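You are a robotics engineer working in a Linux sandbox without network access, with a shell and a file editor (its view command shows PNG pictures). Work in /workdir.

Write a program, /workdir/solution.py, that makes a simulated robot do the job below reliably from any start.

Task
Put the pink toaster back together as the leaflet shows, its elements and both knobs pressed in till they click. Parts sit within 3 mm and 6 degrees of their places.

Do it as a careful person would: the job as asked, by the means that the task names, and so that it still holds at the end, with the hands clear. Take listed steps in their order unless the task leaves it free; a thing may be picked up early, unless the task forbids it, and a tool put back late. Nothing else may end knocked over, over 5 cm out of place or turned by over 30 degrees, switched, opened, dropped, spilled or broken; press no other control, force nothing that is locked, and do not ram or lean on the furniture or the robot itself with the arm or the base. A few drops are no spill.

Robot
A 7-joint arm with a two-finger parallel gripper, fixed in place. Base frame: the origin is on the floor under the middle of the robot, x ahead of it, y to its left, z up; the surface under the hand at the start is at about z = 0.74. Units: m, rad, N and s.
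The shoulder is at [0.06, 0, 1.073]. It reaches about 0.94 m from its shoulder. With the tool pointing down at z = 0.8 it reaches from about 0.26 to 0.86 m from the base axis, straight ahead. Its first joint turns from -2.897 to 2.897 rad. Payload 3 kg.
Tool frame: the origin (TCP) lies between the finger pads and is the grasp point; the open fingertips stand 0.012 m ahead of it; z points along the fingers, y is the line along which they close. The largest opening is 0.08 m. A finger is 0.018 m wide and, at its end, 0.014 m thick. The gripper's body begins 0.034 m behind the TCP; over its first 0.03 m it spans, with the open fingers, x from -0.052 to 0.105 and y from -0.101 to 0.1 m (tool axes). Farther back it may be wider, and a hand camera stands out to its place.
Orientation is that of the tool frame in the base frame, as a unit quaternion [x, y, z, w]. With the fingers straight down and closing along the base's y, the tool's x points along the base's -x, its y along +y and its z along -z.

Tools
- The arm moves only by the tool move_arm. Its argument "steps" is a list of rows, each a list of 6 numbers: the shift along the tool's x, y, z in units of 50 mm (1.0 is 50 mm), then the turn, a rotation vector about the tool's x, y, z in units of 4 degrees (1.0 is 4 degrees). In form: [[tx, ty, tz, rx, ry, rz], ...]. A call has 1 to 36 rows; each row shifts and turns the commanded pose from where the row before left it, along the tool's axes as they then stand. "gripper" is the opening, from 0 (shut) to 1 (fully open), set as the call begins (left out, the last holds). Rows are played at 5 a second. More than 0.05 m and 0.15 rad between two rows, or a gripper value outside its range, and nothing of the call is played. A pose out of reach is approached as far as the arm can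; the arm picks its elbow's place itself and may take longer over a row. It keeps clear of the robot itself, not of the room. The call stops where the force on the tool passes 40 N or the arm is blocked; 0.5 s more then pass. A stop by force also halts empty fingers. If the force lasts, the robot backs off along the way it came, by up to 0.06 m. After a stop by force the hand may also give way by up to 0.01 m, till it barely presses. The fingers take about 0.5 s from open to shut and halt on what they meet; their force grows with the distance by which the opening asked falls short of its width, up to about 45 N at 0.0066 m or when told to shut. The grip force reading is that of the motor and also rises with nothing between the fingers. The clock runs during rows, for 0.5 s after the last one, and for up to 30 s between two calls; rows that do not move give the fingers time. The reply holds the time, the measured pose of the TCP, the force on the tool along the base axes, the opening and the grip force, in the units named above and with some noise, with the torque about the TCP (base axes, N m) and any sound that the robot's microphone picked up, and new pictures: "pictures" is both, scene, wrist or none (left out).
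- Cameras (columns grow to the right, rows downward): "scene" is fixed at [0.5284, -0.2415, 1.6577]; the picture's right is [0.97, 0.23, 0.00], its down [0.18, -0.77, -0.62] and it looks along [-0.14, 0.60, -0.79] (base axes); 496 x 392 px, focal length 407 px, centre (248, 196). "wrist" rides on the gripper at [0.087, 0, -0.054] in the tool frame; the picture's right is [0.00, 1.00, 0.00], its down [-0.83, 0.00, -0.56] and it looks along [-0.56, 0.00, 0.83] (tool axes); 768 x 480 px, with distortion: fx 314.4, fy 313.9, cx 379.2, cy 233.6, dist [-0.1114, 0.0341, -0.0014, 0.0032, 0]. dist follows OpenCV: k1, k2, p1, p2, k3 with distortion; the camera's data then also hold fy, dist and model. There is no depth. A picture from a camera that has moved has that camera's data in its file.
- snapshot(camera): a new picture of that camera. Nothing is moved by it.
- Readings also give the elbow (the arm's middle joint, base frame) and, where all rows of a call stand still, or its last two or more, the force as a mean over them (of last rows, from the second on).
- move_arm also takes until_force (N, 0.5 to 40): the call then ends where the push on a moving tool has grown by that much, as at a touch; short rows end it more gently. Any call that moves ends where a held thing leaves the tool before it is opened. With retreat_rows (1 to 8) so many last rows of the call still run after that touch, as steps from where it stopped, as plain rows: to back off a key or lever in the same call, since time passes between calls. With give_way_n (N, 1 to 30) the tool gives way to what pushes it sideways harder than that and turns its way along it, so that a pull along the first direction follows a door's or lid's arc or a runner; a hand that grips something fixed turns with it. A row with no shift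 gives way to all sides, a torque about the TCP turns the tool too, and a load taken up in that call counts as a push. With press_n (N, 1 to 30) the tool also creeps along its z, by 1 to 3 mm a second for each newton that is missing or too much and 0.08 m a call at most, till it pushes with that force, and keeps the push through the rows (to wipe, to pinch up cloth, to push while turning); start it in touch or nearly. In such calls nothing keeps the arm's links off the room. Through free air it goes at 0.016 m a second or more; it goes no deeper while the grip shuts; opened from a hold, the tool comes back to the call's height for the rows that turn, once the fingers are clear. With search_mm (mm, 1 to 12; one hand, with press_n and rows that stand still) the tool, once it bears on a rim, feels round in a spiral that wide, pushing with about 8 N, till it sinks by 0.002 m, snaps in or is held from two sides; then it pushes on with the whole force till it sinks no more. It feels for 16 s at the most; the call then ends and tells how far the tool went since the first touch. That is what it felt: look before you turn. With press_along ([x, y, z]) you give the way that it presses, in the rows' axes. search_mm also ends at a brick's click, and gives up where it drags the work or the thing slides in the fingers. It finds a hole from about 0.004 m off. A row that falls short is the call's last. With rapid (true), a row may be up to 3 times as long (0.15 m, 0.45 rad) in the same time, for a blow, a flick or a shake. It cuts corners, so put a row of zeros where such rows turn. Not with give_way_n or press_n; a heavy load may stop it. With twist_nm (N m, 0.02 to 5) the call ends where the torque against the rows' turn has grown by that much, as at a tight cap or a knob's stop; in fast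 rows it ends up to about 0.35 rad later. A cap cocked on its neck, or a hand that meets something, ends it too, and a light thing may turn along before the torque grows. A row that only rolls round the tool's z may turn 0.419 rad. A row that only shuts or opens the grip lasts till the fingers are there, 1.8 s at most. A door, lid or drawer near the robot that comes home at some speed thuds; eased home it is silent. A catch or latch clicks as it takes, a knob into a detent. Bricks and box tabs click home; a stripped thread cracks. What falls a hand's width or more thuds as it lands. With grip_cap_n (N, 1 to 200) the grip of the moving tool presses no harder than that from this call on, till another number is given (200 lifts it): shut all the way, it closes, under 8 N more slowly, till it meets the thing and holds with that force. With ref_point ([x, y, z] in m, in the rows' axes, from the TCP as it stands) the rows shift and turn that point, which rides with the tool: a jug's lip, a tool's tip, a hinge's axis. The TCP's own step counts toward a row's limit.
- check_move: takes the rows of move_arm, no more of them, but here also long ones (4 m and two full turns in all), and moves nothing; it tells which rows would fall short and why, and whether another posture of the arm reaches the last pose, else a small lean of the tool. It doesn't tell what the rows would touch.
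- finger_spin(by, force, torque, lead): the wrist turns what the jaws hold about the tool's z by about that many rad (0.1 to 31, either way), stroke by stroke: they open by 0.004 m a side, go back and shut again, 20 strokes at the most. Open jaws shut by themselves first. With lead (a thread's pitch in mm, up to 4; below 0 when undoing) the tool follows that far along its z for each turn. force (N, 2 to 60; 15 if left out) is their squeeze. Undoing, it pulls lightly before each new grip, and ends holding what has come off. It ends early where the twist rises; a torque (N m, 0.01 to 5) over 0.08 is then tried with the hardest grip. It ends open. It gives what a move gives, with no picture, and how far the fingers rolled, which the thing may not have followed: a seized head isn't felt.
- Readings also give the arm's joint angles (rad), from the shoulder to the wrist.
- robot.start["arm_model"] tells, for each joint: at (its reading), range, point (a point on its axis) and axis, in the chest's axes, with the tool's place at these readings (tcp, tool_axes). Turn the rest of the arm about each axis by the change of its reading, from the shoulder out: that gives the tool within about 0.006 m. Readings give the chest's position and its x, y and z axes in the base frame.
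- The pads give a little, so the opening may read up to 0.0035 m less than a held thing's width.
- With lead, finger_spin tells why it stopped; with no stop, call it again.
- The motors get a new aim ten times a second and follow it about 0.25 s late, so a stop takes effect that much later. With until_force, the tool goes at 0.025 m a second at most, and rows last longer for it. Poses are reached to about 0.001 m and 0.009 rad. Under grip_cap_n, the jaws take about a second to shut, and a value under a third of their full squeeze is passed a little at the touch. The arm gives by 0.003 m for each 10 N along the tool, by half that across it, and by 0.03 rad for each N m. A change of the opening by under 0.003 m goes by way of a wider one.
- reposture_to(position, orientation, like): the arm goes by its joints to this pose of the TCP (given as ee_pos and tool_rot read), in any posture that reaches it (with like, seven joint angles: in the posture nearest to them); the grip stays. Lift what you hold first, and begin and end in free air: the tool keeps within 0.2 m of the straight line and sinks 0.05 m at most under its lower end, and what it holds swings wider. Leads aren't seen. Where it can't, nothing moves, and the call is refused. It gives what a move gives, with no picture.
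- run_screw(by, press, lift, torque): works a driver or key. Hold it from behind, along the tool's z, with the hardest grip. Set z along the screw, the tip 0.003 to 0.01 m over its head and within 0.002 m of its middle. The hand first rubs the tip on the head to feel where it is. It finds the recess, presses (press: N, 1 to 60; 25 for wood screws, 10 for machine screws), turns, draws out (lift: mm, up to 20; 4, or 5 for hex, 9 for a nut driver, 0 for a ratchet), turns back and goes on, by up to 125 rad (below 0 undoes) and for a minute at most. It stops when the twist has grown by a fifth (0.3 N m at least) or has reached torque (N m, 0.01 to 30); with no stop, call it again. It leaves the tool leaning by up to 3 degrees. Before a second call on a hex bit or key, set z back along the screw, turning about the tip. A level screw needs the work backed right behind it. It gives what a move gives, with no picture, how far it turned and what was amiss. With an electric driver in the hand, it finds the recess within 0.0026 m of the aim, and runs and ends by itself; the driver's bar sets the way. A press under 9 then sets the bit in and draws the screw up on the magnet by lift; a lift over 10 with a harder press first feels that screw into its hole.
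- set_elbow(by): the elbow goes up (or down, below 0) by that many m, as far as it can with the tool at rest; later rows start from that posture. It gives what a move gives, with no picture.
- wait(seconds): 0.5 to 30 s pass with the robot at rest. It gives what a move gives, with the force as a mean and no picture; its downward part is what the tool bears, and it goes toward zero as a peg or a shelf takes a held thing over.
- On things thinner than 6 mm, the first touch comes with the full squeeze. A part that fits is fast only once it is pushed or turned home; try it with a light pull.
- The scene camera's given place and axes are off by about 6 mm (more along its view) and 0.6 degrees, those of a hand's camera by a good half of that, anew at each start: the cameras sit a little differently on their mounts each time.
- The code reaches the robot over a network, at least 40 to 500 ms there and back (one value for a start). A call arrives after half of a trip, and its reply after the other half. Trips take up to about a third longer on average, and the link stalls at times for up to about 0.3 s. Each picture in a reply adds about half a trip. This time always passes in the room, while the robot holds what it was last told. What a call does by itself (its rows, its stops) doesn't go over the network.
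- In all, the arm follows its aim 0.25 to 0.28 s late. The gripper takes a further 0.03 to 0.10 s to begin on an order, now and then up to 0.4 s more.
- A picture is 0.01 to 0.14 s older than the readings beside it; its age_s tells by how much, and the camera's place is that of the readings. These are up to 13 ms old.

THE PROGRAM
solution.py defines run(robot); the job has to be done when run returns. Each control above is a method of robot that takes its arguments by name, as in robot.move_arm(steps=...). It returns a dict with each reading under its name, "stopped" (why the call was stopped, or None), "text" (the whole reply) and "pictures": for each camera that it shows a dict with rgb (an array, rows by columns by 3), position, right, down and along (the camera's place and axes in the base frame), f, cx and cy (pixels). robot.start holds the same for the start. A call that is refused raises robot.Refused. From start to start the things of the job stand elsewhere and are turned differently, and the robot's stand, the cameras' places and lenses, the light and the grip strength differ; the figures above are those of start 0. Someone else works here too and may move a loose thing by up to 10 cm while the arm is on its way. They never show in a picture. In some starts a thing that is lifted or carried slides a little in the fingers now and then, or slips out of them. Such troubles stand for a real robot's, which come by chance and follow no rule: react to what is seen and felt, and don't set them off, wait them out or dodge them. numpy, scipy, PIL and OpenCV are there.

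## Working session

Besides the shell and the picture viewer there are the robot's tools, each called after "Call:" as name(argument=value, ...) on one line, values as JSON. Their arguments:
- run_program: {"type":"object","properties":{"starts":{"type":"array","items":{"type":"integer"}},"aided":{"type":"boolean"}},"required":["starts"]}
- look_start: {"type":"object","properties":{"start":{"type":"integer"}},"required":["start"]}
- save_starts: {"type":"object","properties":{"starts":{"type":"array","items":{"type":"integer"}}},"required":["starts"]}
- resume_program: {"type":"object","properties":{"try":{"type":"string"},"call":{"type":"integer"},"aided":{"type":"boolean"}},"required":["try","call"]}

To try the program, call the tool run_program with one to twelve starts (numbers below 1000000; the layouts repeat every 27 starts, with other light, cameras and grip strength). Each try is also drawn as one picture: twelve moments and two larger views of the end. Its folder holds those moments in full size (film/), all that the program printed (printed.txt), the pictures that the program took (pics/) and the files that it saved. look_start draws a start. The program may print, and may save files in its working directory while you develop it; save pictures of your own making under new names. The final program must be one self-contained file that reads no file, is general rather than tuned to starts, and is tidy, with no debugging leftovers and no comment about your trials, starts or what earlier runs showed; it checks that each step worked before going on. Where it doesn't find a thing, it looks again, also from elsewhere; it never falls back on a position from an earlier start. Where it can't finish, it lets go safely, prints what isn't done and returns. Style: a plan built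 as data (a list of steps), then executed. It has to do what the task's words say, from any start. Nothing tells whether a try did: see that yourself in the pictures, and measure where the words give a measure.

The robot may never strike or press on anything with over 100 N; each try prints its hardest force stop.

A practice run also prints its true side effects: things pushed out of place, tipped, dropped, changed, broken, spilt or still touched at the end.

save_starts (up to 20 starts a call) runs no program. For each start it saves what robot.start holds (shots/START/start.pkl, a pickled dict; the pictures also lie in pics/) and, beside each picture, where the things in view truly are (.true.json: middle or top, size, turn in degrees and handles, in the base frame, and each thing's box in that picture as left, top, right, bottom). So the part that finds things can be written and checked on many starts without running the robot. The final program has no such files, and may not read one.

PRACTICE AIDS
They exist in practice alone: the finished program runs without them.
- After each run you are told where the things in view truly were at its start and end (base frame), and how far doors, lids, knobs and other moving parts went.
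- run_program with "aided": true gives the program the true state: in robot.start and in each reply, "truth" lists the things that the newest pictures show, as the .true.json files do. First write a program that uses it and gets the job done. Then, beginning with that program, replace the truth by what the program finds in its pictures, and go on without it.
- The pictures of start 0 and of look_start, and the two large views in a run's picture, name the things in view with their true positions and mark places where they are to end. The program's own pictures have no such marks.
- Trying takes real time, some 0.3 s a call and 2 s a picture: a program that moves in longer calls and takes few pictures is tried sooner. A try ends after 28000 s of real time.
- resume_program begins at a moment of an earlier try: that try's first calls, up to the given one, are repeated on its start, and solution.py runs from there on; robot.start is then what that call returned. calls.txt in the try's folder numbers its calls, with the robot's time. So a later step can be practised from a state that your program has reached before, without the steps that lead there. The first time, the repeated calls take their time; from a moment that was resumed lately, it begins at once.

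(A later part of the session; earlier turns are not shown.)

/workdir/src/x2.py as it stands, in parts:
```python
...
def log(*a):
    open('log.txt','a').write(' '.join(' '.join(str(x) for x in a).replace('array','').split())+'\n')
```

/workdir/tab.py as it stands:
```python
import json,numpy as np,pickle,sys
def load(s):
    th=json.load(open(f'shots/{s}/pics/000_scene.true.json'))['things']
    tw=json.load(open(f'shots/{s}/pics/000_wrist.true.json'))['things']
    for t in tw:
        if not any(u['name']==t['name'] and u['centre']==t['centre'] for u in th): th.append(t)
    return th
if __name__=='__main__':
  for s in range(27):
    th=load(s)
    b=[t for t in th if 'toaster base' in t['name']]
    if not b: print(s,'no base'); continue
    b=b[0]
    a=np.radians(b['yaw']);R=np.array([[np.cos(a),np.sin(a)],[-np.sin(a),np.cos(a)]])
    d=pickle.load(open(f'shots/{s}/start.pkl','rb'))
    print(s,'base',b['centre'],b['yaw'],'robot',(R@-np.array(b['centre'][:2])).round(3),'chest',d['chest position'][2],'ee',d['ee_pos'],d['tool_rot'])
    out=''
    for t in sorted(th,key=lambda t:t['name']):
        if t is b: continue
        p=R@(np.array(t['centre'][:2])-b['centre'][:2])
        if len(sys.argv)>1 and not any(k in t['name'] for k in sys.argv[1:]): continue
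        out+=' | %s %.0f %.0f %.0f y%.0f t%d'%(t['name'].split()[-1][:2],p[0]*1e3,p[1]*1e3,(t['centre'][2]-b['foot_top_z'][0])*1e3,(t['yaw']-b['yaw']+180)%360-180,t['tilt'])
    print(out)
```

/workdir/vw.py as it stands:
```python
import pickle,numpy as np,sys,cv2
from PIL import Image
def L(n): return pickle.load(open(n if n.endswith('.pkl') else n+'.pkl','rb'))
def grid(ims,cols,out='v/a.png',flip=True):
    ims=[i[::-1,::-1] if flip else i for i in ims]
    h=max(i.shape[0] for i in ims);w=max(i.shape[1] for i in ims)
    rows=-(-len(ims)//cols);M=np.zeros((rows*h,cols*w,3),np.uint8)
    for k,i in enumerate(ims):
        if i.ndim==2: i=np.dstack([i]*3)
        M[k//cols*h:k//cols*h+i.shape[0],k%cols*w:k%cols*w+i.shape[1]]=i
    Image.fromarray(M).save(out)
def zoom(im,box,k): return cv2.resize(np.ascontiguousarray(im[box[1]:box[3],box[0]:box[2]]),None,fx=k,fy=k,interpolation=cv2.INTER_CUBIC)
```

View /workdir/v/a.png

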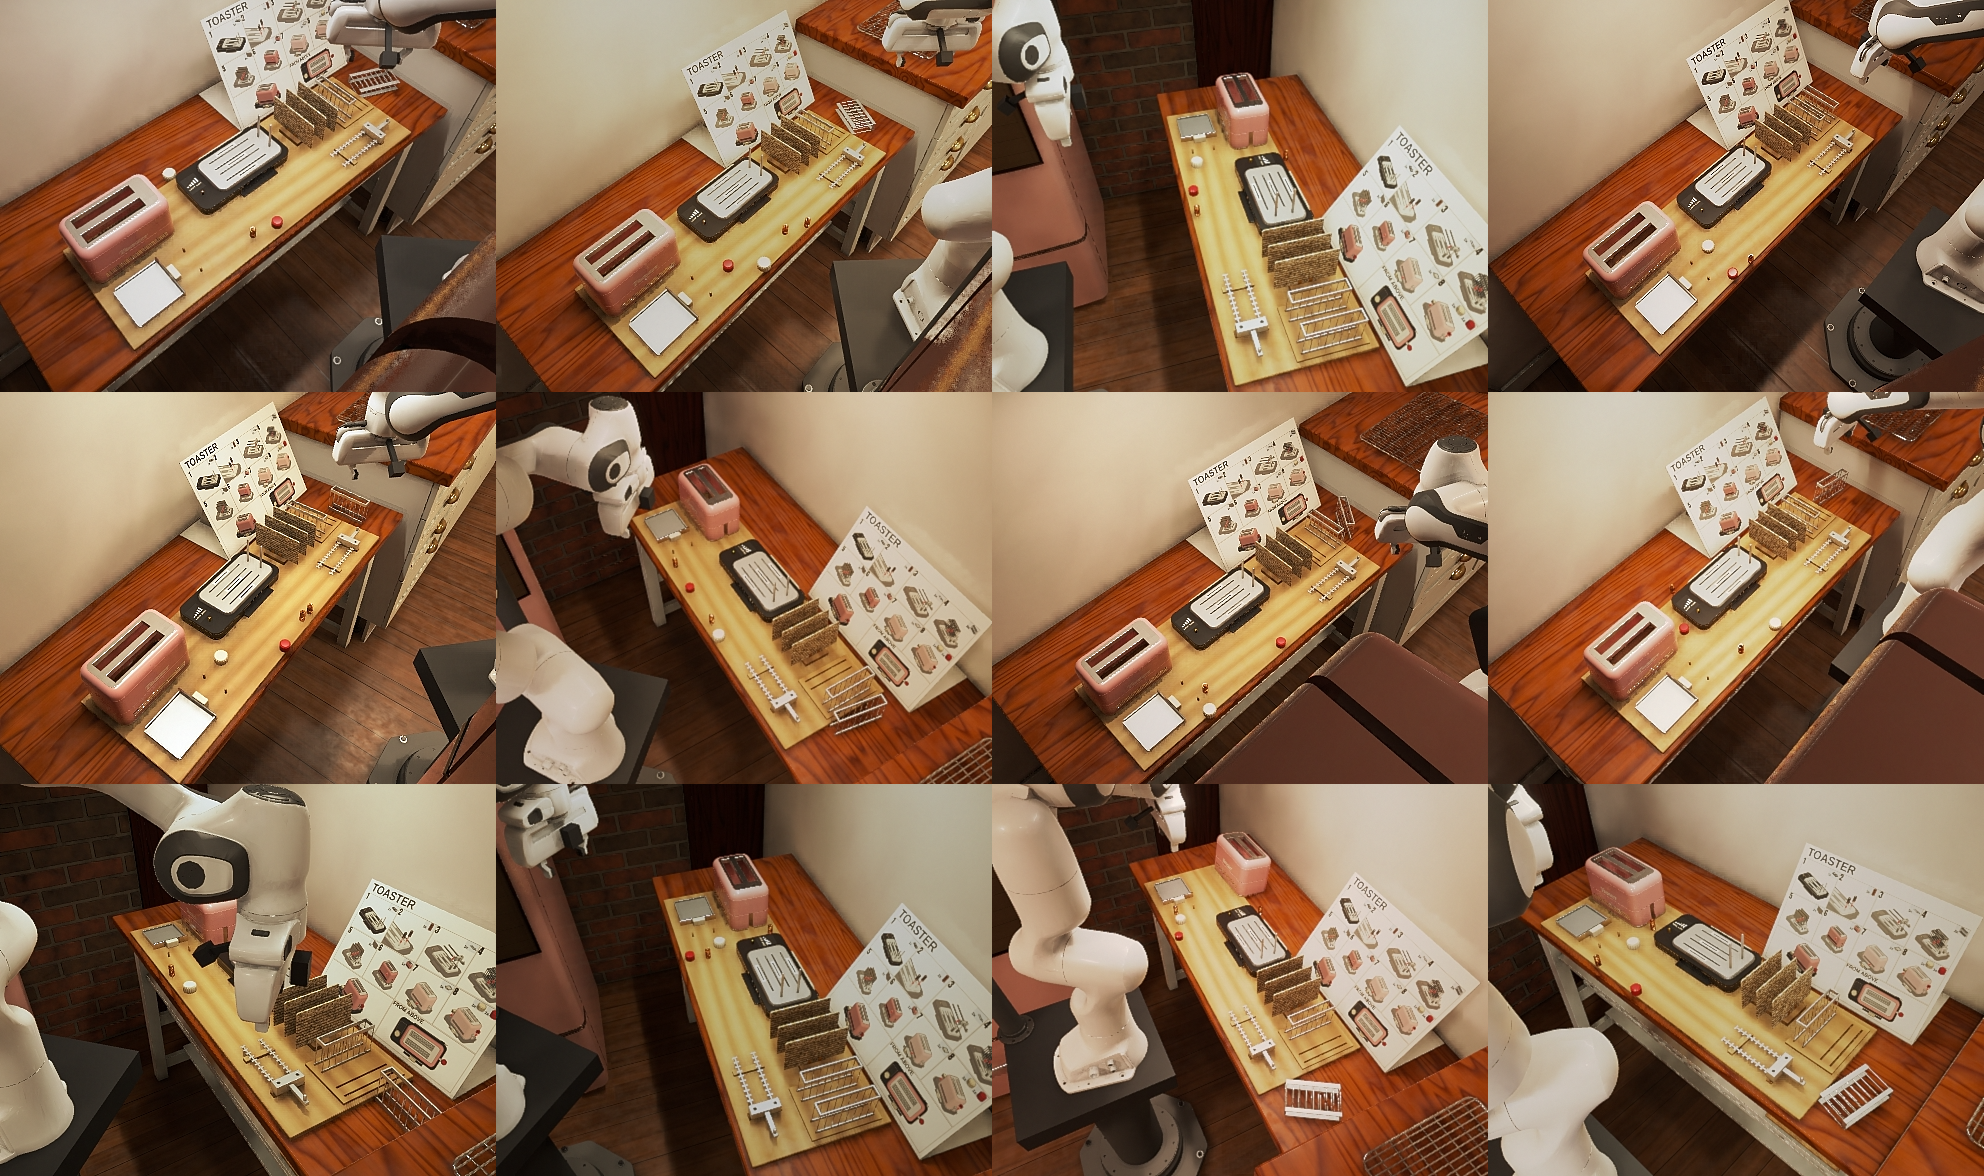

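```bash
mkdir -p /workdir/p && cd /workdir
cat > p/a_geo.py <<'E'
"""Puts the pink toaster together in the order of its leaflet.

Lengths are in mm and angles in degrees. Once the toaster's base is found, all
poses are 4 x 4 matrices in its frame: x toward the lever, y toward the back,
z up from the board that it stands on.
"""
import itertools
from dataclasses import dataclass, field

import cv2
import numpy as np
from numpy.linalg import inv, norm
from scipy import fft
from scipy.spatial.transform import Rotation


# ---------------------------------------------------------------- geometry

def shift(x=0.0, y=0.0, z=0.0):
    pose = np.eye(4)
    pose[:3, 3] = x, y, z
    return pose


def turn(axis, degrees):
    pose = np.eye(4)
    pose[:3, :3] = Rotation.from_euler(axis, degrees, degrees=True).as_matrix()
    return pose


def twist(six):
    """The pose for a shift and a rotation vector in radians."""
    pose = shift(*six[:3])
    pose[:3, :3] = Rotation.from_rotvec(six[3:]).as_matrix()
    return pose


def untwist(pose):
    return np.r_[pose[:3, 3], Rotation.from_matrix(pose[:3, :3]).as_rotvec()]


def apply(pose, points):
    return np.asarray(points, float) @ pose[:3, :3].T + pose[:3, 3]


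def unit(vectors):
    return vectors / (norm(vectors, axis=-1, keepdims=True) + 1e-9)


def angle(a, b):
    return np.degrees(np.arccos(np.clip(unit(np.asarray(a, float)) @ unit(np.asarray(b, float)), -1, 1)))


def wrap(degrees):
    return (degrees + 180) % 360 - 180


def yaw_of(pose):
    return np.degrees(np.arctan2(pose[1, 0], pose[0, 0]))


def hand_at(point, heading, lean=0.0):
    """A tool pose. The camera faces the heading; a lean tips the fingers that way."""
    return shift(*point) @ turn('z', heading) @ turn('y', 180 - lean)
E
cat > p/b_shapes.py <<'E'


# ------------------------------------------------------------------ shapes
# A solid is a row (x0, x1, y0, y1, z0, z1, radius of its upright edges).
# An edge sample is a row (point, direction, radius, polarity). With a radius it lies on the
# outline of a rod; polarity 1 says that the left side is the brighter, seen from above.

def box(x0, x1, y0, y1, z0, z1, radius=0.0):
    return x0, x1, y0, y1, z0, z1, radius


def post(x, y, radius, z0, z1):
    return box(x - radius, x + radius, y - radius, y + radius, z0, z1, radius)


def line(a, b, polarity=0, radius=0.0, spacing=4.0):
    a, b = np.array(a, float), np.array(b, float)
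    count = max(1, round(norm(b - a) / spacing))
    return [(*(a + (b - a) * (i + .5) / count), *unit(b - a), radius, polarity) for i in range(count)]


def rod(a, b, radius, spacing=4.0):
    return line(a, b, 0, radius, spacing) + line(b, a, 0, radius, spacing)


def loop(x0, x1, y0, y1, z, polarity=0, radius=0.0, spacing=4.0):
    """A level rectangle with rounded corners; polarity 1 is bright inside."""
    samples = []
    centres = [(x1 - radius, y0 + radius), (x1 - radius, y1 - radius),
               (x0 + radius, y1 - radius), (x0 + radius, y0 + radius)]
    pieces = round(radius * np.pi / 2 / spacing)
    for k, (x, y) in enumerate(centres):
        for i in range(pieces):
            a = np.pi / 2 * (k - 1 + (i + .5) / pieces)
            samples.append((x + radius * np.cos(a), y + radius * np.sin(a), z, -np.sin(a), np.cos(a), 0, 0, polarity))
        out = radius * np.array([np.cos(np.pi / 2 * k), np.sin(np.pi / 2 * k)])
        a, b = centres[k] + out, centres[(k + 1) % 4] + out
        if norm(b - a) > 1:
            samples += line((*a, z), (*b, z), polarity, spacing=min(spacing, norm(b - a) / 2))
    return samples


def ring(x, y, z, radius, polarity=0):
    return loop(x - radius, x + radius, y - radius, y + radius, z, polarity, radius, min(2.5, radius / 2))


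def box_edges(x0, x1, y0, y1, z0, z1, radius=0.0):
    corners = list(itertools.product((x0, x1), (y0, y1), (z0, z1)))
    pairs = [(a, b) for a, b in itertools.combinations(corners, 2) if np.count_nonzero(np.subtract(a, b)) == 1]
    return [sample for a, b in pairs if norm(np.subtract(a, b)) > 5 for sample in line(a, b)]


def corners_of(solid):
    return np.array(list(itertools.product(solid[0:2], solid[2:4], solid[4:6])), float)


class Shape:
    """Solids for clearance and hiding, sharp edges for fitting, rough ones for searching."""

    def __init__(self, name, solids, edges=(), rough=()):
        self.name = name
        self.solids = np.array(solids, float)
        self.edges = np.array(edges, float).reshape(-1, 8)
        self.all_edges = np.array([*edges, *rough], float).reshape(-1, 8)
        self.low, self.high = self.solids[:, 0:6:2].min(0), self.solids[:, 1:6:2].max(0)
        self.middle = (self.low + self.high) / 2

    def distance(self, points):
        """From each point to the nearest solid; below zero inside."""
        low, high, radius = self.solids[:, 0:6:2], self.solids[:, 1:6:2], self.solids[:, 6]
        out = np.abs(points[:, None] - (low + high) / 2) - (high - low) / 2
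        x, y, z = out[..., 0] + radius, out[..., 1] + radius, out[..., 2]
        side = np.hypot(np.maximum(x, 0), np.maximum(y, 0)) + np.minimum(np.maximum(x, y), 0) - radius
        return (np.hypot(np.maximum(side, 0), np.maximum(z, 0)) + np.minimum(np.maximum(side, z), 0)).min(1)

    def hides(self, points, eye):
        """Which of the points a solid hides from the eye."""
        inset = .3 + .3 * self.solids[:, 6:] * (1, 1, 0)
        ray = (eye - points + 1e-6)[:, None]
        a = (self.solids[:, 0:6:2] + inset - points[:, None]) / ray
        b = (self.solids[:, 1:6:2] - inset - points[:, None]) / ray
        return (np.minimum(a, b).max(2).clip(0) < np.maximum(a, b).min(2).clip(None, 1)).any(1)


BOARD_HEIGHT = 752.0
TABLE_Z, BASE_Z, PLATE_Z = -12.0, 30.0, 38.0
ROD_X, ROD_Y, ROD_TOP = 101.5, 21.0, 116.0
SHAFT = (-110.6, -21.8)

BASE = Shape(
    'base',
    [box(-134, 134, -65, 65, 0, BASE_Z, 22), box(-74.5, 121.5, -51, 51, BASE_Z, PLATE_Z, 16),
     box(-32, 79, -81, -65, 0, 7), post(*SHAFT, 3, BASE_Z, 41),
     *(post(ROD_X, y, 3, PLATE_Z, ROD_TOP) for y in (-ROD_Y, ROD_Y))],
    [*(s for y in (-33, -9, 9, 33) for s in loop(-47, 78.3, y - 1.95, y + 1.95, PLATE_Z, -1)),
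     *(s for y in (-42, 0, 42) for s in loop(-13.5, 37, y - 1.85, y + 1.85, PLATE_Z, -1)),
     *(s for y in (-ROD_Y, ROD_Y) for s in rod((ROD_X, y, 42), (ROD_X, y, 112), 3))],
    loop(-134, 134, -65, 65, BASE_Z, -1, 22) + loop(-74.5, 121.5, -51, 51, 35, 1, 16))
E
cat > p/c_eyes.py <<'E'


# ------------------------------------------------------------------ seeing

def finger_solids(opening):
    half = opening / 2
    one = [box(-9, 9, half, half + 15, -9, 12), box(-10, 10, half + 2, half + 21, -21, -9),
           box(-11, 11, half + 2, half + 27, -40, -21)]
    return one + [box(x0, x1, -y1, -y0, z0, z1) for x0, x1, y0, y1, z0, z1, _ in one]


def camera_pose(picture):
    pose = shift(*np.multiply(picture['position'], 1e3))
    axes = np.transpose([picture['right'], picture['down'], picture['along']])
    pose[:3, :3] = Rotation.from_matrix(axes).as_matrix()
    return pose


def sample(image, pixels):
    return cv2.remap(image, pixels.astype(np.float32), None, cv2.INTER_LINEAR)


def slopes(image):
    return [cv2.Scharr(image, -1, *order, scale=1 / 32) for order in ((1, 0), (0, 1))]


def sureness(slope, knee=.04):
    return slope ** 2 / (slope ** 2 + knee ** 2)


class View:
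    """A picture, freed of distortion, as log colour, with its camera's pose."""

    def __init__(self, picture, pose):
        self.pose = pose
        height, width = picture['rgb'].shape[:2]
        f, cx, cy = picture['f'], picture['cx'], picture['cy']
        lens = np.array([[f, 0, cx], [0, picture.get('fy', f), cy], [0, 0, 1.]])
        self.lens = np.array([[f, 0, cx + 40], [0, f, cy + 26], [0, 0, 1.]])
        u, v = cv2.initUndistortRectifyMap(lens, np.array(picture.get('dist', [0] * 5), float), None,
                                           self.lens, (width + 80, height + 52), cv2.CV_32FC1)
        flat = cv2.remap(picture['rgb'].astype(np.float32), u, v, cv2.INTER_CUBIC, borderMode=cv2.BORDER_REPLICATE)
        self.image = np.log(cv2.GaussianBlur(flat, (0, 0), .6).clip(0) + 20)
        self.slopes = slopes(self.image)
        self.usable = ((u > 2) & (u < width - 3) & (v > 2) & (v < height - 3)).astype(np.float32)

    def project(self, points):
        local = apply(inv(self.pose), points) @ self.lens.T
        return local[..., :2] / np.maximum(local[..., 2:], 1)

    def sees(self, points):
        ahead = apply(inv(self.pose), points)[:, 2] > 15
        return ahead & (sample(self.usable, self.project(points)[None].clip(-9, 9999))[0] > .9)

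    def blank(self, solids, pose, margin=7):
        """Marks what the solids cover as unusable."""
        for solid in solids:
            hull = cv2.convexHull(self.project(apply(pose, corners_of(solid))).clip(-9999, 9999).astype(np.int32))
            cv2.fillConvexPoly(self.usable, hull, 0)
            cv2.polylines(self.usable, [hull], True, 0, 2 * margin)

    def from_above(self, corner, cell, size):
        """The picture and its usable part, laid on the level plane through the corner."""
        to_camera = inv(self.pose)[:3]
        warp = self.lens @ np.c_[to_camera[:, :2] * cell, to_camera @ (*corner, 1)]
        flags = cv2.INTER_LINEAR | cv2.WARP_INVERSE_MAP
        steps = np.arange(size)
        ahead = warp[2, 0] * steps + warp[2, 1] * steps[:, None] + warp[2, 2] > 15
        return (cv2.warpPerspective(self.image, warp, (size, size), flags=flags, borderMode=cv2.BORDER_REPLICATE),
                cv2.warpPerspective(self.usable, warp, (size, size), flags=flags) * ahead)


def search(shape, views, rest, centre, reach, yaws, cell=1.0, keep=4):
    """The likeliest poses of a shape that rests as given, by its level edges seen from above."""
    edges = shape.all_edges
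    points, along = apply(rest, edges[:, :3]), edges[:, 3:6] @ rest[:3, :3].T
    points += edges[:, 6:7] * unit(np.cross(along, (0, 0, 1)))
    side = .6 * np.cross(along, (0, 0, 1))
    covered = [shape.hides(apply(inv(rest), points + s * side), apply(inv(rest), (0, 0, 1e5))) for s in (-1, 1)]
    used = (np.abs(along[:, 2]) < .3) & ~covered[0] & ~covered[1]
    points, along, polarity = points[used], along[used], edges[used, 7]
    place, left = points[:, 0] + 1j * points[:, 1], 1j * (along[:, 0] + 1j * along[:, 1])
    size = fft.next_fast_len(int(2 * (reach + np.abs(place).max()) / cell) + 4)
    corner = np.asarray(centre[:2], float) - size // 2 * cell
    levels, layers = np.round(points[:, 2] / (3 * cell)), []
    for level in np.unique(levels):
        if np.mean(levels == level) < .06:
            continue
        signed, unsigned, seen = 0, 0, 0
        for view in views:
            image, usable = view.from_above((*corner, points[levels == level, 2].mean()), cell, size)
            across, down = slopes(image)
            slope = across + 1j * down
            grey, double = slope.mean(2), (slope ** 2).mean(2)
            signed = signed + usable * grey * sureness(np.abs(grey)) / (np.abs(grey) + 1e-6)
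            unsigned = unsigned + usable * double * sureness(np.abs(double) ** .5) / (np.abs(double) + 1e-9)
            seen = seen + usable
        for plane, order, chosen in ((signed, 1, polarity != 0), (unsigned, 2, polarity == 0)):
            chosen = chosen & (levels == level)
            if chosen.any():
                layers.append((fft.fft2((plane / np.maximum(seen, .6 * len(views))).astype(np.complex64)), order, chosen))
    best, best_yaw = np.full((size, size), -np.inf), np.zeros((size, size))
    for yaw in yaws:
        spin, total = np.exp(1j * np.radians(yaw)), 0
        for spectrum, order, chosen in layers:
            at = place[chosen] * spin / cell
            pattern = np.zeros((size, size), np.complex64)
            np.add.at(pattern, (np.rint(at.imag).astype(int), np.rint(at.real).astype(int)),
                      (left[chosen] * spin) ** order * (polarity[chosen] if order == 1 else 1))
            total = total + spectrum * fft.fft2(pattern).conj()
        score = cv2.GaussianBlur(np.ascontiguousarray(fft.ifft2(total).real), (0, 0), .7)
        best_yaw[score > best] = yaw
        best = np.maximum(best, score)
    far = np.abs(np.arange(size) - size // 2) * cell > reach
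    best[far], best[:, far] = -np.inf, -np.inf
    poses = []
    for _ in range(keep):
        row, column = np.unravel_index(best.argmax(), best.shape)
        poses.append(shift(*(corner + cell * np.array([column, row]))) @ turn('z', best_yaw[row, column]) @ rest)
        cv2.circle(best, (int(column), int(row)), 6, -np.inf, -1)
    return poses


def match(view, shape, pose, window, others=()):
    """Pairs the shape's visible edge samples with edges of the picture.

    Gives the samples' points, the picture's edges as planes through the lens, and their strengths.
    """
    edges = shape.all_edges if window > 2.5 else shape.edges
    eye = apply(inv(pose), view.pose[:3, 3])
    own = edges[:, :3] + edges[:, 6:7] * unit(np.cross(edges[:, 3:6], eye - edges[:, :3]))
    points = apply(pose, own)
    seen = view.sees(points) & ~shape.hides(own, eye)
    seen &= norm(np.cross(edges[:, 3:6], unit(eye - own)), axis=1) > .25
    for other, place in others:
        seen[seen] = ~other.hides(apply(inv(place), points[seen]), apply(inv(place), view.pose[:3, 3]))
    if not seen.any():
        return np.zeros((0, 3)), np.zeros((0, 3)), np.zeros(0)
    edges, own, points = edges[seen], own[seen], points[seen]
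    pixels = view.project(points)
    along = unit(view.project(points + edges[:, 3:6] @ pose[:3, :3].T) - pixels)
    left = np.c_[along[:, 1], -along[:, 0]]
    steps = np.arange(-round(4 * window) - 2, round(4 * window) + 3) / 2
    across, down = (sample(s, pixels[:, None] + steps[:, None] * left[:, None]) for s in view.slopes)
    normal = across * left[:, 0, None, None] + down * left[:, 1, None, None]
    slope = np.where(edges[:, 7:], (edges[:, 7:] * normal.mean(2)).clip(0), (normal ** 2).mean(2) ** .5)
    strength = sureness(slope) * ((normal ** 2).sum(2) / ((across ** 2 + down ** 2).sum(2) + 1e-9)) ** 2
    peak = (slope[:, 1:-1] >= slope[:, :-2]) & (slope[:, 1:-1] > slope[:, 2:])
    merit = peak * strength[:, 1:-1] * np.exp(-.5 * (steps[1:-1] / window) ** 2)
    rows, k = np.arange(len(own)), merit.argmax(1) + 1
    before, top, after = (slope[rows, k + i] for i in (-1, 0, 1))
    offset = steps[k] + (.25 * (after - before) / (2 * top - before - after + 1e-9)).clip(-.5, .5)
    planes = np.c_[left, -(left * pixels).sum(1) - offset] @ view.lens
    return own, planes, strength[rows, k] * peak[rows, k - 1]


def misfit(pose, points, planes):
    """Pixel distances of the matches with the shape so posed before the camera, and how
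    they change with a twist of the shape and with one of the camera."""
    local = apply(pose, points)
    distance = (planes * local).sum(1) / local[:, 2]
    pull = (planes - distance[:, None] * (0, 0, 1)) / local[:, 2:]
    own = pull @ pose[:3, :3]
    return distance, np.c_[own, np.cross(points, own)], -np.c_[pull, np.cross(local, pull)]


def solve(distance, change, strength, window, offset, freedom):
    """One robust least-squares step; the freedom is how far each unknown may stray."""
    weighted = change.T * strength / (1 + (distance / (.6 * window)) ** 2) / (4 * window ** 2)
    stiffness = 1 / np.square(freedom)
    return -np.linalg.solve(weighted @ change + np.diag(stiffness), weighted @ distance + stiffness * offset)


def agreement(distance, strength):
    return float((strength * np.exp(-.5 * (distance / .8) ** 2)).sum() / (len(distance) + 10))


def refine(shape, views, guess, freedom, windows=(4, 3, 2, 1.5, 1, 1), others=()):
    """The shape's pose near the guess, and the share of its edges that the pictures show there."""
    pose, freedom = guess, np.r_[freedom[:3], np.radians(freedom[3:])]
    for window in windows:
        matches = [match(view, shape, pose, window, others) for view in views]
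        strength = np.concatenate([m[2] for m in matches])
        for _ in range(3):
            terms = [misfit(inv(view.pose) @ pose, *m[:2]) for view, m in zip(views, matches)]
            distance, change = (np.concatenate([t[i] for t in terms]) for i in (0, 1))
            pose = pose @ twist(solve(distance, change, strength, window, untwist(inv(guess) @ pose), freedom))
    return pose, agreement(distance, strength)


def calibrate(views, poses):
    """The base's pose and the hand camera's mounting error, from the base as each view has it."""
    given, base, mount = [view.pose for view in views], poses[0], np.eye(4)
    freedom = np.r_[[50] * 3, [.1] * 3, [8] * 3, [.02] * 3]
    for window in (8, 1.5, 1, 1):
        matches = [match(view, BASE, pose, min(window, 1.5)) for view, pose in zip(views, poses)]
        strength = np.concatenate([m[2] for m in matches])
        for _ in range(5):
            terms = [misfit(inv(camera @ mount) @ base, *m[:2]) for camera, m in zip(given, matches)]
            distance, *changes = (np.concatenate([t[i] for t in terms]) for i in (0, 1, 2))
            step = solve(distance, np.hstack(changes), strength, window, np.r_[np.zeros(6), untwist(mount)], freedom)
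            base, mount = base @ twist(step[:6]), mount @ twist(step[6:])
        for view, camera in zip(views, given):
            view.pose = camera @ mount
        poses = [base] * len(views)
    return base, mount, agreement(distance, strength)
E
cat > dv.py <<'E'
"dev helpers; loads the program's parts"
import glob,pickle,json,time,sys,os
for f in sorted(glob.glob('/workdir/p/*.py')): exec(compile(open(f).read(),f,'exec'))
from vw import L,grid,zoom
import tab
np.set_printoptions(suppress=True,linewidth=200,precision=2)
def rgb(view): return (np.exp(view.image)-20).clip(0,255).astype(np.uint8)
def overlay(view,items,k=2,box=None,flip=True,size=None,window=1.):
    "items: (shape,pose); green = matched samples, red = not"
    im=rgb(view)*(.6+.4*view.usable[...,None]);im=im.astype(np.uint8)
    if box is None:
        if size:
            c=view.project(apply(items[0][1],items[0][0].middle));box=[int(c[0]-size[0]/2),int(c[1]-size[1]/2),int(c[0]+size[0]/2),int(c[1]+size[1]/2)]
        else: box=[0,0,im.shape[1],im.shape[0]]
    M=np.array([[k,0,-box[0]*k+(k-1)/2],[0,k,-box[1]*k+(k-1)/2]],float)
    im=cv2.warpAffine(im,M,(int((box[2]-box[0])*k),int((box[3]-box[1])*k)),flags=cv2.INTER_CUBIC)
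    for sh,P in items:
        own,pl,st=match(view,sh,P,window)
        if not len(own): continue
        d=misfit(inv(view.pose)@P,own,pl)[0];uv=view.project(apply(P,own))@M[:,:2].T+M[:,2]
        for (u,v),e,s in zip(uv,d,st): cv2.circle(im,(int(u*16),int(v*16)),16,(0,255,0) if abs(e)<.8 and s>.3 else (0,160,255) if s>.3 and abs(e)<2 else (255,0,255),-1,cv2.LINE_AA,4)
    return np.ascontiguousarray(im[::-1,::-1]) if flip else im
def pr(P):
    return '%s rv%s'%(P[:3,3].round(1),Rotation.from_matrix(P[:3,:3]).as_euler('ZYX',degrees=True).round(1))
def trueB(th):
    "B frame from truth (base frame, mm)"
    tr=[t for t in th if 'crumb' in t['name']][0];y=tr['yaw']-90
    return shift(tr['centre'][0]*1e3,tr['centre'][1]*1e3,752)@turn('z',y)@shift(334,132.2,0)
E
cat > t1.py <<'E'
from dv import *
for s in range(27):
    S=L(f'shots/{s}/start');p=S['pictures']['scene'];v=View(p,camera_pose(p));t=time.time()
    try: B=trueB(tab.load(s))
    except Exception: B=np.eye(4)
    c=search(BASE,[v],shift(z=752),(300,0),700,np.arange(0,360,3),cell=3.5,keep=3)
    out=[]
    for P in c:
        Q,q=refine(BASE,[v],P,(20,20,3,1,1,5),(4,3,3));out.append((round(q,2),pr(inv(B)@Q)))
    print(s,round(time.time()-t,1),out[0],[o[0] for o in out[1:]])
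E
python3 t1.py
```

```text
0 4.1 (0.58, '[-4.6  0.2  1. ] rv[0.6 0.6 0.3]') [0.43, 0.58]
1 1.9 (0.64, '[-14.    1.4   0.4] rv[ 0.4 -0.3  0.1]') [0.49, 0.28]
2 1.6 (0.46, '[-17.6  -9.5   0.4] rv[1.  0.3 0.1]') [0.35, 0.2]
3 2.1 (0.52, '[-19.9  14.1   0.4] rv[0.1 0.4 0.1]') [0.34, 0.3]
4 2.6 (0.6, '[-9.8 -3.5  0.7] rv[ 0.6 -0.4  0.3]') [0.45, 0.24]
5 1.9 (0.64, '[4.6 1.5 0.2] rv[ 0.2 -0.2  0.1]') [0.5, 0.25]
6 2.1 (0.61, '[8.8 5.8 1. ] rv[ 0.3 -0.6  0.3]') [0.45, 0.25]
7 1.8 (0.65, '[-11.3   1.9   0.6] rv[0.8 0.5 0.1]') [0.47, 0.29]
8 2.7 (0.63, '[-0.3 10.2  0.3] rv[-0.3  0.1  0.1]') [0.49, 0.32]
9 2.0 (0.66, '[ 5.5 -0.5  0.5] rv[ 0.  -0.4  0.1]') [0.51, 0.66]
10 2.0 (0.6, '[-27.5   3.4   0.5] rv[0.6 0.6 0.2]') [0.49, 0.57]
11 2.1 (0.57, '[  2.4 -11.1   0.4] rv[0.6 0.4 0.1]') [0.42, 0.28]
12 1.7 (0.61, '[-14.5   8.1   1. ] rv[0.7 0.8 0.3]') [0.46, 0.31]
13 2.7 (0.64, '[ 1.1  0.  -0. ] rv[ 0.  -0.1 -0. ]') [0.49, 0.32]
14 1.8 (0.62, '[ 6.6 -2.8  0.7] rv[-0.1 -0.5  0.3]') [0.47, 0.25]
15 1.6 (0.48, '[10.1 20.5  1. ] rv[ 0.1 -0.7  0.5]') [0.37, 0.23]
16 1.6 (0.63, '[ 0.5 -9.7  1. ] rv[-0.1 -0.5  0.2]') [0.47, 0.23]
17 1.9 (0.53, '[11.5 11.5 -0. ] rv[-0.2 -0.2  0.2]') [0.4, 0.31]
18 2.0 (0.59, '[-5.1  1.9  0.4] rv[0.6 0.4 0.1]') [0.46, 0.32]
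19 1.5 (0.27, '[409.3 -57.1   0. ] rv[92.4  0.3  0.3]') [0.18, 0.17]
20 1.6 (0.56, '[-9.9 -3.5  0.7] rv[0.4 0.6 0.1]') [0.41, 0.27]
21 1.7 (0.66, '[0.9 9.2 0.2] rv[0.  0.  0.1]') [0.5, 0.64]
22 1.6 (0.56, '[ 2.7 -8.1  0.2] rv[ 0.6  0.2 -0. ]') [0.43, 0.23]
23 1.8 (0.51, '[34.2  9.5  0.4] rv[-179.2    0.2   -0.2]') [0.68, 0.24]
24 1.6 (0.66, '[-23.   -2.8   0.8] rv[0.5 0.9 0.1]') [0.54, 0.66]
25 1.5 (0.63, '[-6.1 -8.5  0.8] rv[0.7 0.5 0.1]') [0.48, 0.48]
26 1.6 (0.55, '[-4.7  5.6  1. ] rv[-0.   0.7  0.3]') [0.28, 0.4]
```

```bash
cd /workdir && cat >> p/b_shapes.py <<'E'

SPRING = Shape('spring', [post(0, 0, 7.5, 0, 30)], ring(0, 0, 29.5, 7.3) + ring(0, 0, 29.5, 5) + rod((0, 0, 1), (0, 0, 29), 7.2, 2.5))

KNOB = Shape('knob', [post(0, 0, 13, 0, 16), post(0, 0, 10, 16, 20)],
             ring(0, 0, 0, 13) + ring(0, 0, 16, 13) + ring(0, 0, 20, 10) + rod((0, 0, 0), (0, 0, 16), 13, 2.5))

DIAL = Shape('dial', [post(0, 0, 17, 0, 16), post(0, 0, 15, 16, 18)],
             ring(0, 0, 0, 17) + ring(0, 0, 18, 15, 1) + rod((0, 0, 0), (0, 0, 16), 17, 2.5))

CARRIAGE = Shape(
    'carriage',
    [box(-10, 10, -31, 31, 0, 20), box(10, 62, -4.5, 4.5, 8, 14), post(55, 0, 3, 14, 26),
     box(-138, -10, -27, -15, 1.5, 4.7), box(-138, -10, 15, 27, 1.5, 4.7)],
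    [*box_edges(-10, 10, -31, 31, 0, 20), *box_edges(10, 62, -4.5, 4.5, 8, 14),
     *ring(0, -ROD_Y, 20, 3.75, -1), *ring(0, ROD_Y, 20, 3.75, -1),
     *(s for y in (-ROD_Y, ROD_Y) for x in np.arange(-136, -12, 12.)
       for s in loop(x - 2, x + 2, y - 6, y + 6, 4.75, spacing=8))])

GUARD_FRAME = [box(-61.5, 61.5, -13.25, -10.75, 68, 76), box(-61.5, 61.5, 10.75, 13.25, 68, 76),
               box(-61.5, -59, -10.75, 10.75, 68, 76), box(59, 61.5, -10.75, 10.75, 68, 76),
               box(-61, 61, -13.2, -10.8, 0, 11), box(-61, 61, 10.8, 13.2, 0, 11)]
GUARD_WIRES = [(x, y) for x in np.arange(-60, 61, 15.) for y in (-12, 12)]
GUARD = Shape(
    'guard', GUARD_FRAME + [post(x, y, .8, 11, 68) for x, y in GUARD_WIRES],
    [*(s for solid in GUARD_FRAME for s in box_edges(*solid)),
     *(s for x, y in GUARD_WIRES for s in rod((x, y, 14), (x, y, 65), .8, 10))])

ELEMENT = Shape(
    'element', [box(-70, 70, -1.5, 1.5, 15, 99), box(-24, 24, -1.5, 1.5, 0, 15)],
    box_edges(-70, 70, -1.5, 1.5, 15, 99))

SHELL = Shape(
    'shell', [box(-105, 105, -57.5, 57.5, 0, 118, 25), box(-98, 98, -50, 50, 118, 130, 20)],
    [*loop(-76.05, 60.25, -34, -8, 130), *loop(-76.05, 60.25, 8, 34, 130), *loop(-89.7, 89.7, -42, 42, 130, 0, 15)],
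    loop(-105, 105, -57.5, 57.5, 0, 0, 25))

TRAY = Shape(
    'tray', [box(-50, 50, 0, 111, 0, 1.5), box(-50, -48.5, 0, 111, 0, 13), box(48.5, 50, 0, 111, 0, 13),
             box(-50, 50, 109.5, 111, 0, 13), box(-54, 54, -3, 0, 0, 20), box(-17.5, 17.5, -18, -3, 4, 20)],
    [*loop(-50, 50, 0, 111, 13), *loop(-50, 50, 0, 111, 0), *box_edges(-54, 54, -3, 0, 0, 20), *loop(-17.5, 17.5, -18, -3, 20, 1, 3)])
E
cat >> dv.py <<'E'
def oldview(n,B=None,mount=np.eye(4)):
    p=L(n);C=camera_pose(p);v=View(p,C@mount if B is None else inv(B)@C@mount)
    W=p['W'].copy();W[:3,3]*=1e3;T=p['T'].copy()
    if abs(T[:3,3]).max()<2: T[:3,3]*=1e3
    v.hand=W@T if B is None else inv(B)@W@T
    v.blank(finger_solids(p.get('width',.08)*1e3),v.hand);return v
W2=shift(627.4,233,752)@turn('z',-90)
E
cat > t2.py <<'E'
from dv import *
V=[oldview('runs/'+n) for n in ('004_start2/base','004_start2/base2','004_start2/base3','004_start2/base4','005_start2/b2')]
P=[]
for v in V:
    t=time.time();c=search(BASE,[v],shift(z=752),W2[:2,3]+10,45,np.arange(-94,-85.9,1),keep=2)
    r=max((refine(BASE,[v],p,(10,10,10,1,1,2)) for p in c),key=lambda r:r[1]);P.append(r[0]);print(pr(inv(W2)@r[0]),r[1],time.time()-t)
B,M,q=calibrate(V,P);print(pr(inv(W2)@B),pr(M),q)
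pickle.dump((B,M),open('cal2.pkl','wb'))
grid([overlay(v,[(BASE,B)],2,size=(420,240),window=3) for v in V],2,flip=False)
E
python3 t2.py
```

```text
[-3.2 -4.2  2. ] rv[-0.1 -0.1 -0.2] 0.8125384695256166 0.4550046920776367
[-3.  -4.7 -1.3] rv[-0.2 -0.1 -0.3] 0.8696068048375146 0.19818806648254395
[-5.4 -1.4 -0.2] rv[-0.2  0.2 -0.1] 0.8088361284242036 0.21771955490112305
[ 0.7 -5.4 -0.4] rv[-0.1 -0.1  0. ] 0.8307659976541752 0.20246005058288574
[-3.4 -4.4 -1.1] rv[-0.2 -0.  -0.2] 0.7655447987153834 0.2012948989868164
[-0.2 -0.2 -0.3] rv[-0.1  0.   0.1] [-3.8  2.2  2.8] rv[-0.   0.2 -0.3] 0.8304729664677197
```

View /workdir/v/a.png

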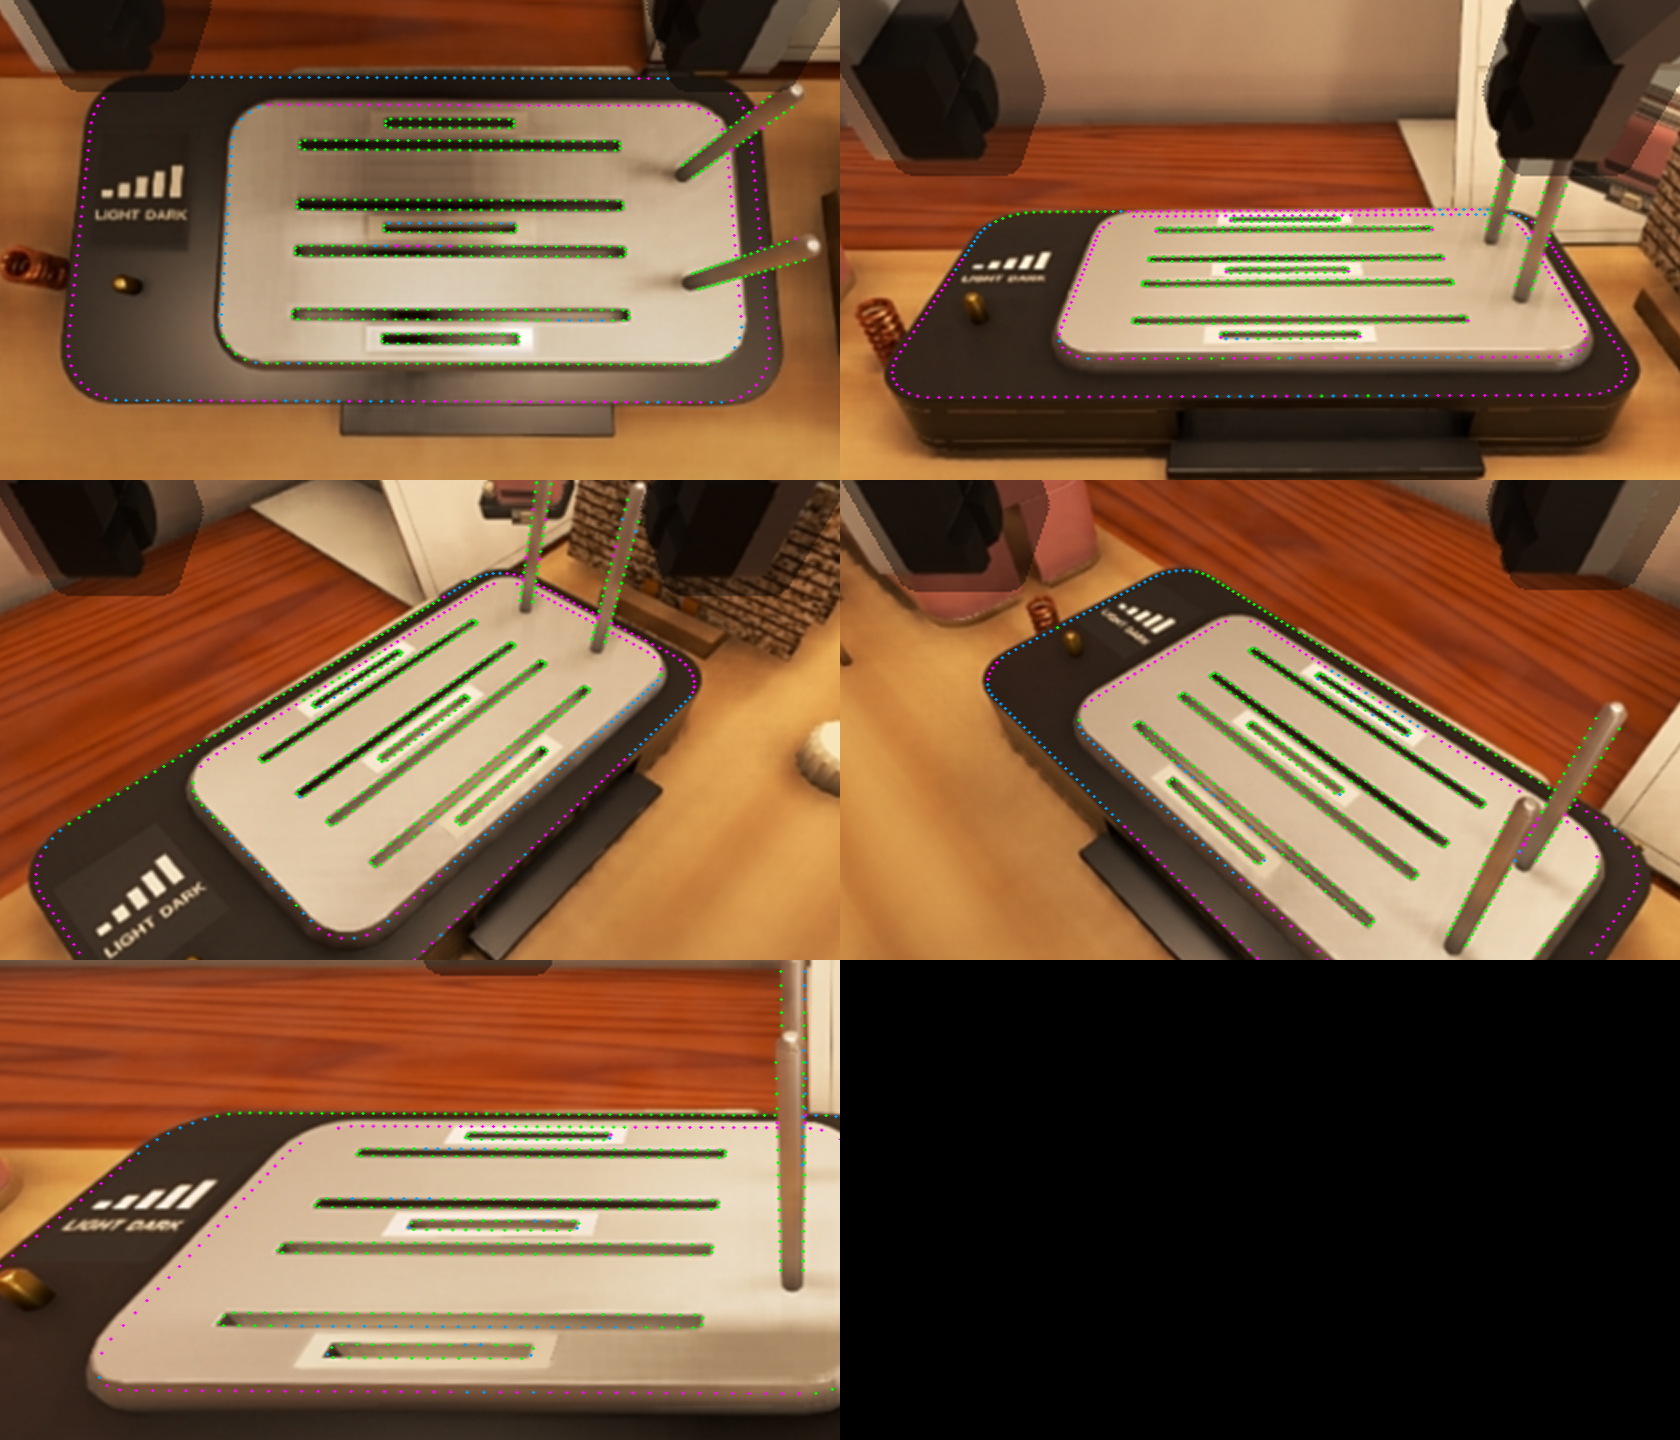

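```bash
cd /workdir && sed -i 's/loop(-134, 134, -65, 65, BASE_Z, -1, 22) + loop(-74.5, 121.5, -51, 51, 35, 1, 16)/loop(-137.5, 137.5, -67, 67, 28, -1, 24) + loop(-76, 123, -52.5, 52.5, 37, 1, 18)/; s/box(-134, 134, -65, 65, 0, BASE_Z, 22), box(-74.5, 121.5, -51, 51, BASE_Z, PLATE_Z, 16)/box(-138, 138, -67.5, 67.5, 0, BASE_Z, 24), box(-76.5, 123.5, -53, 53, BASE_Z, PLATE_Z, 18)/' p/b_shapes.py
cat > t3.py <<'E'
from dv import *
B,M=pickle.load(open('cal2.pkl','rb'))
def ov(*n): return [oldview('runs/'+x.replace('/','_start2/'),B,M) for x in n]
ims=[]
def fit(sh,V,rest,c,yaws,size,k=2,reach=40,fr=(8,8,4,3,3,4)):
    t=time.time();C=search(sh,V,rest,c,reach,yaws)
    R=[refine(sh,V,p,fr) for p in C];r=max(R,key=lambda r:r[1]);print(sh.name,pr(r[0]),np.array([x[1] for x in R]),round(time.time()-t,1))
    for v in V: ims.append(overlay(v,[(sh,r[0])],k,size=size))
    return r[0]
if __name__=='__main__':
    fit(CARRIAGE,ov('005/c1','005/c2','005/c3'),shift(z=8),(350,-150),range(-10,11,2),(400,200),2)
    fit(GUARD,ov('004/gu','005/g1','005/g2'),shift(z=0),(413,-10),range(0,180,2),(400,300),2,20)
    grid(ims,2,flip=False)
E
python3 t3.py
```

```text
carriage [ 353.6 -151.7    8.5] rv[ 0.   0.2 -0.1] [0.68 0.43 0.44 0.38] 0.8
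guard [413.6 -11.9   0.2] rv[90.1  0.  -0. ] [0.6  0.47 0.49 0.51] 0.6
```

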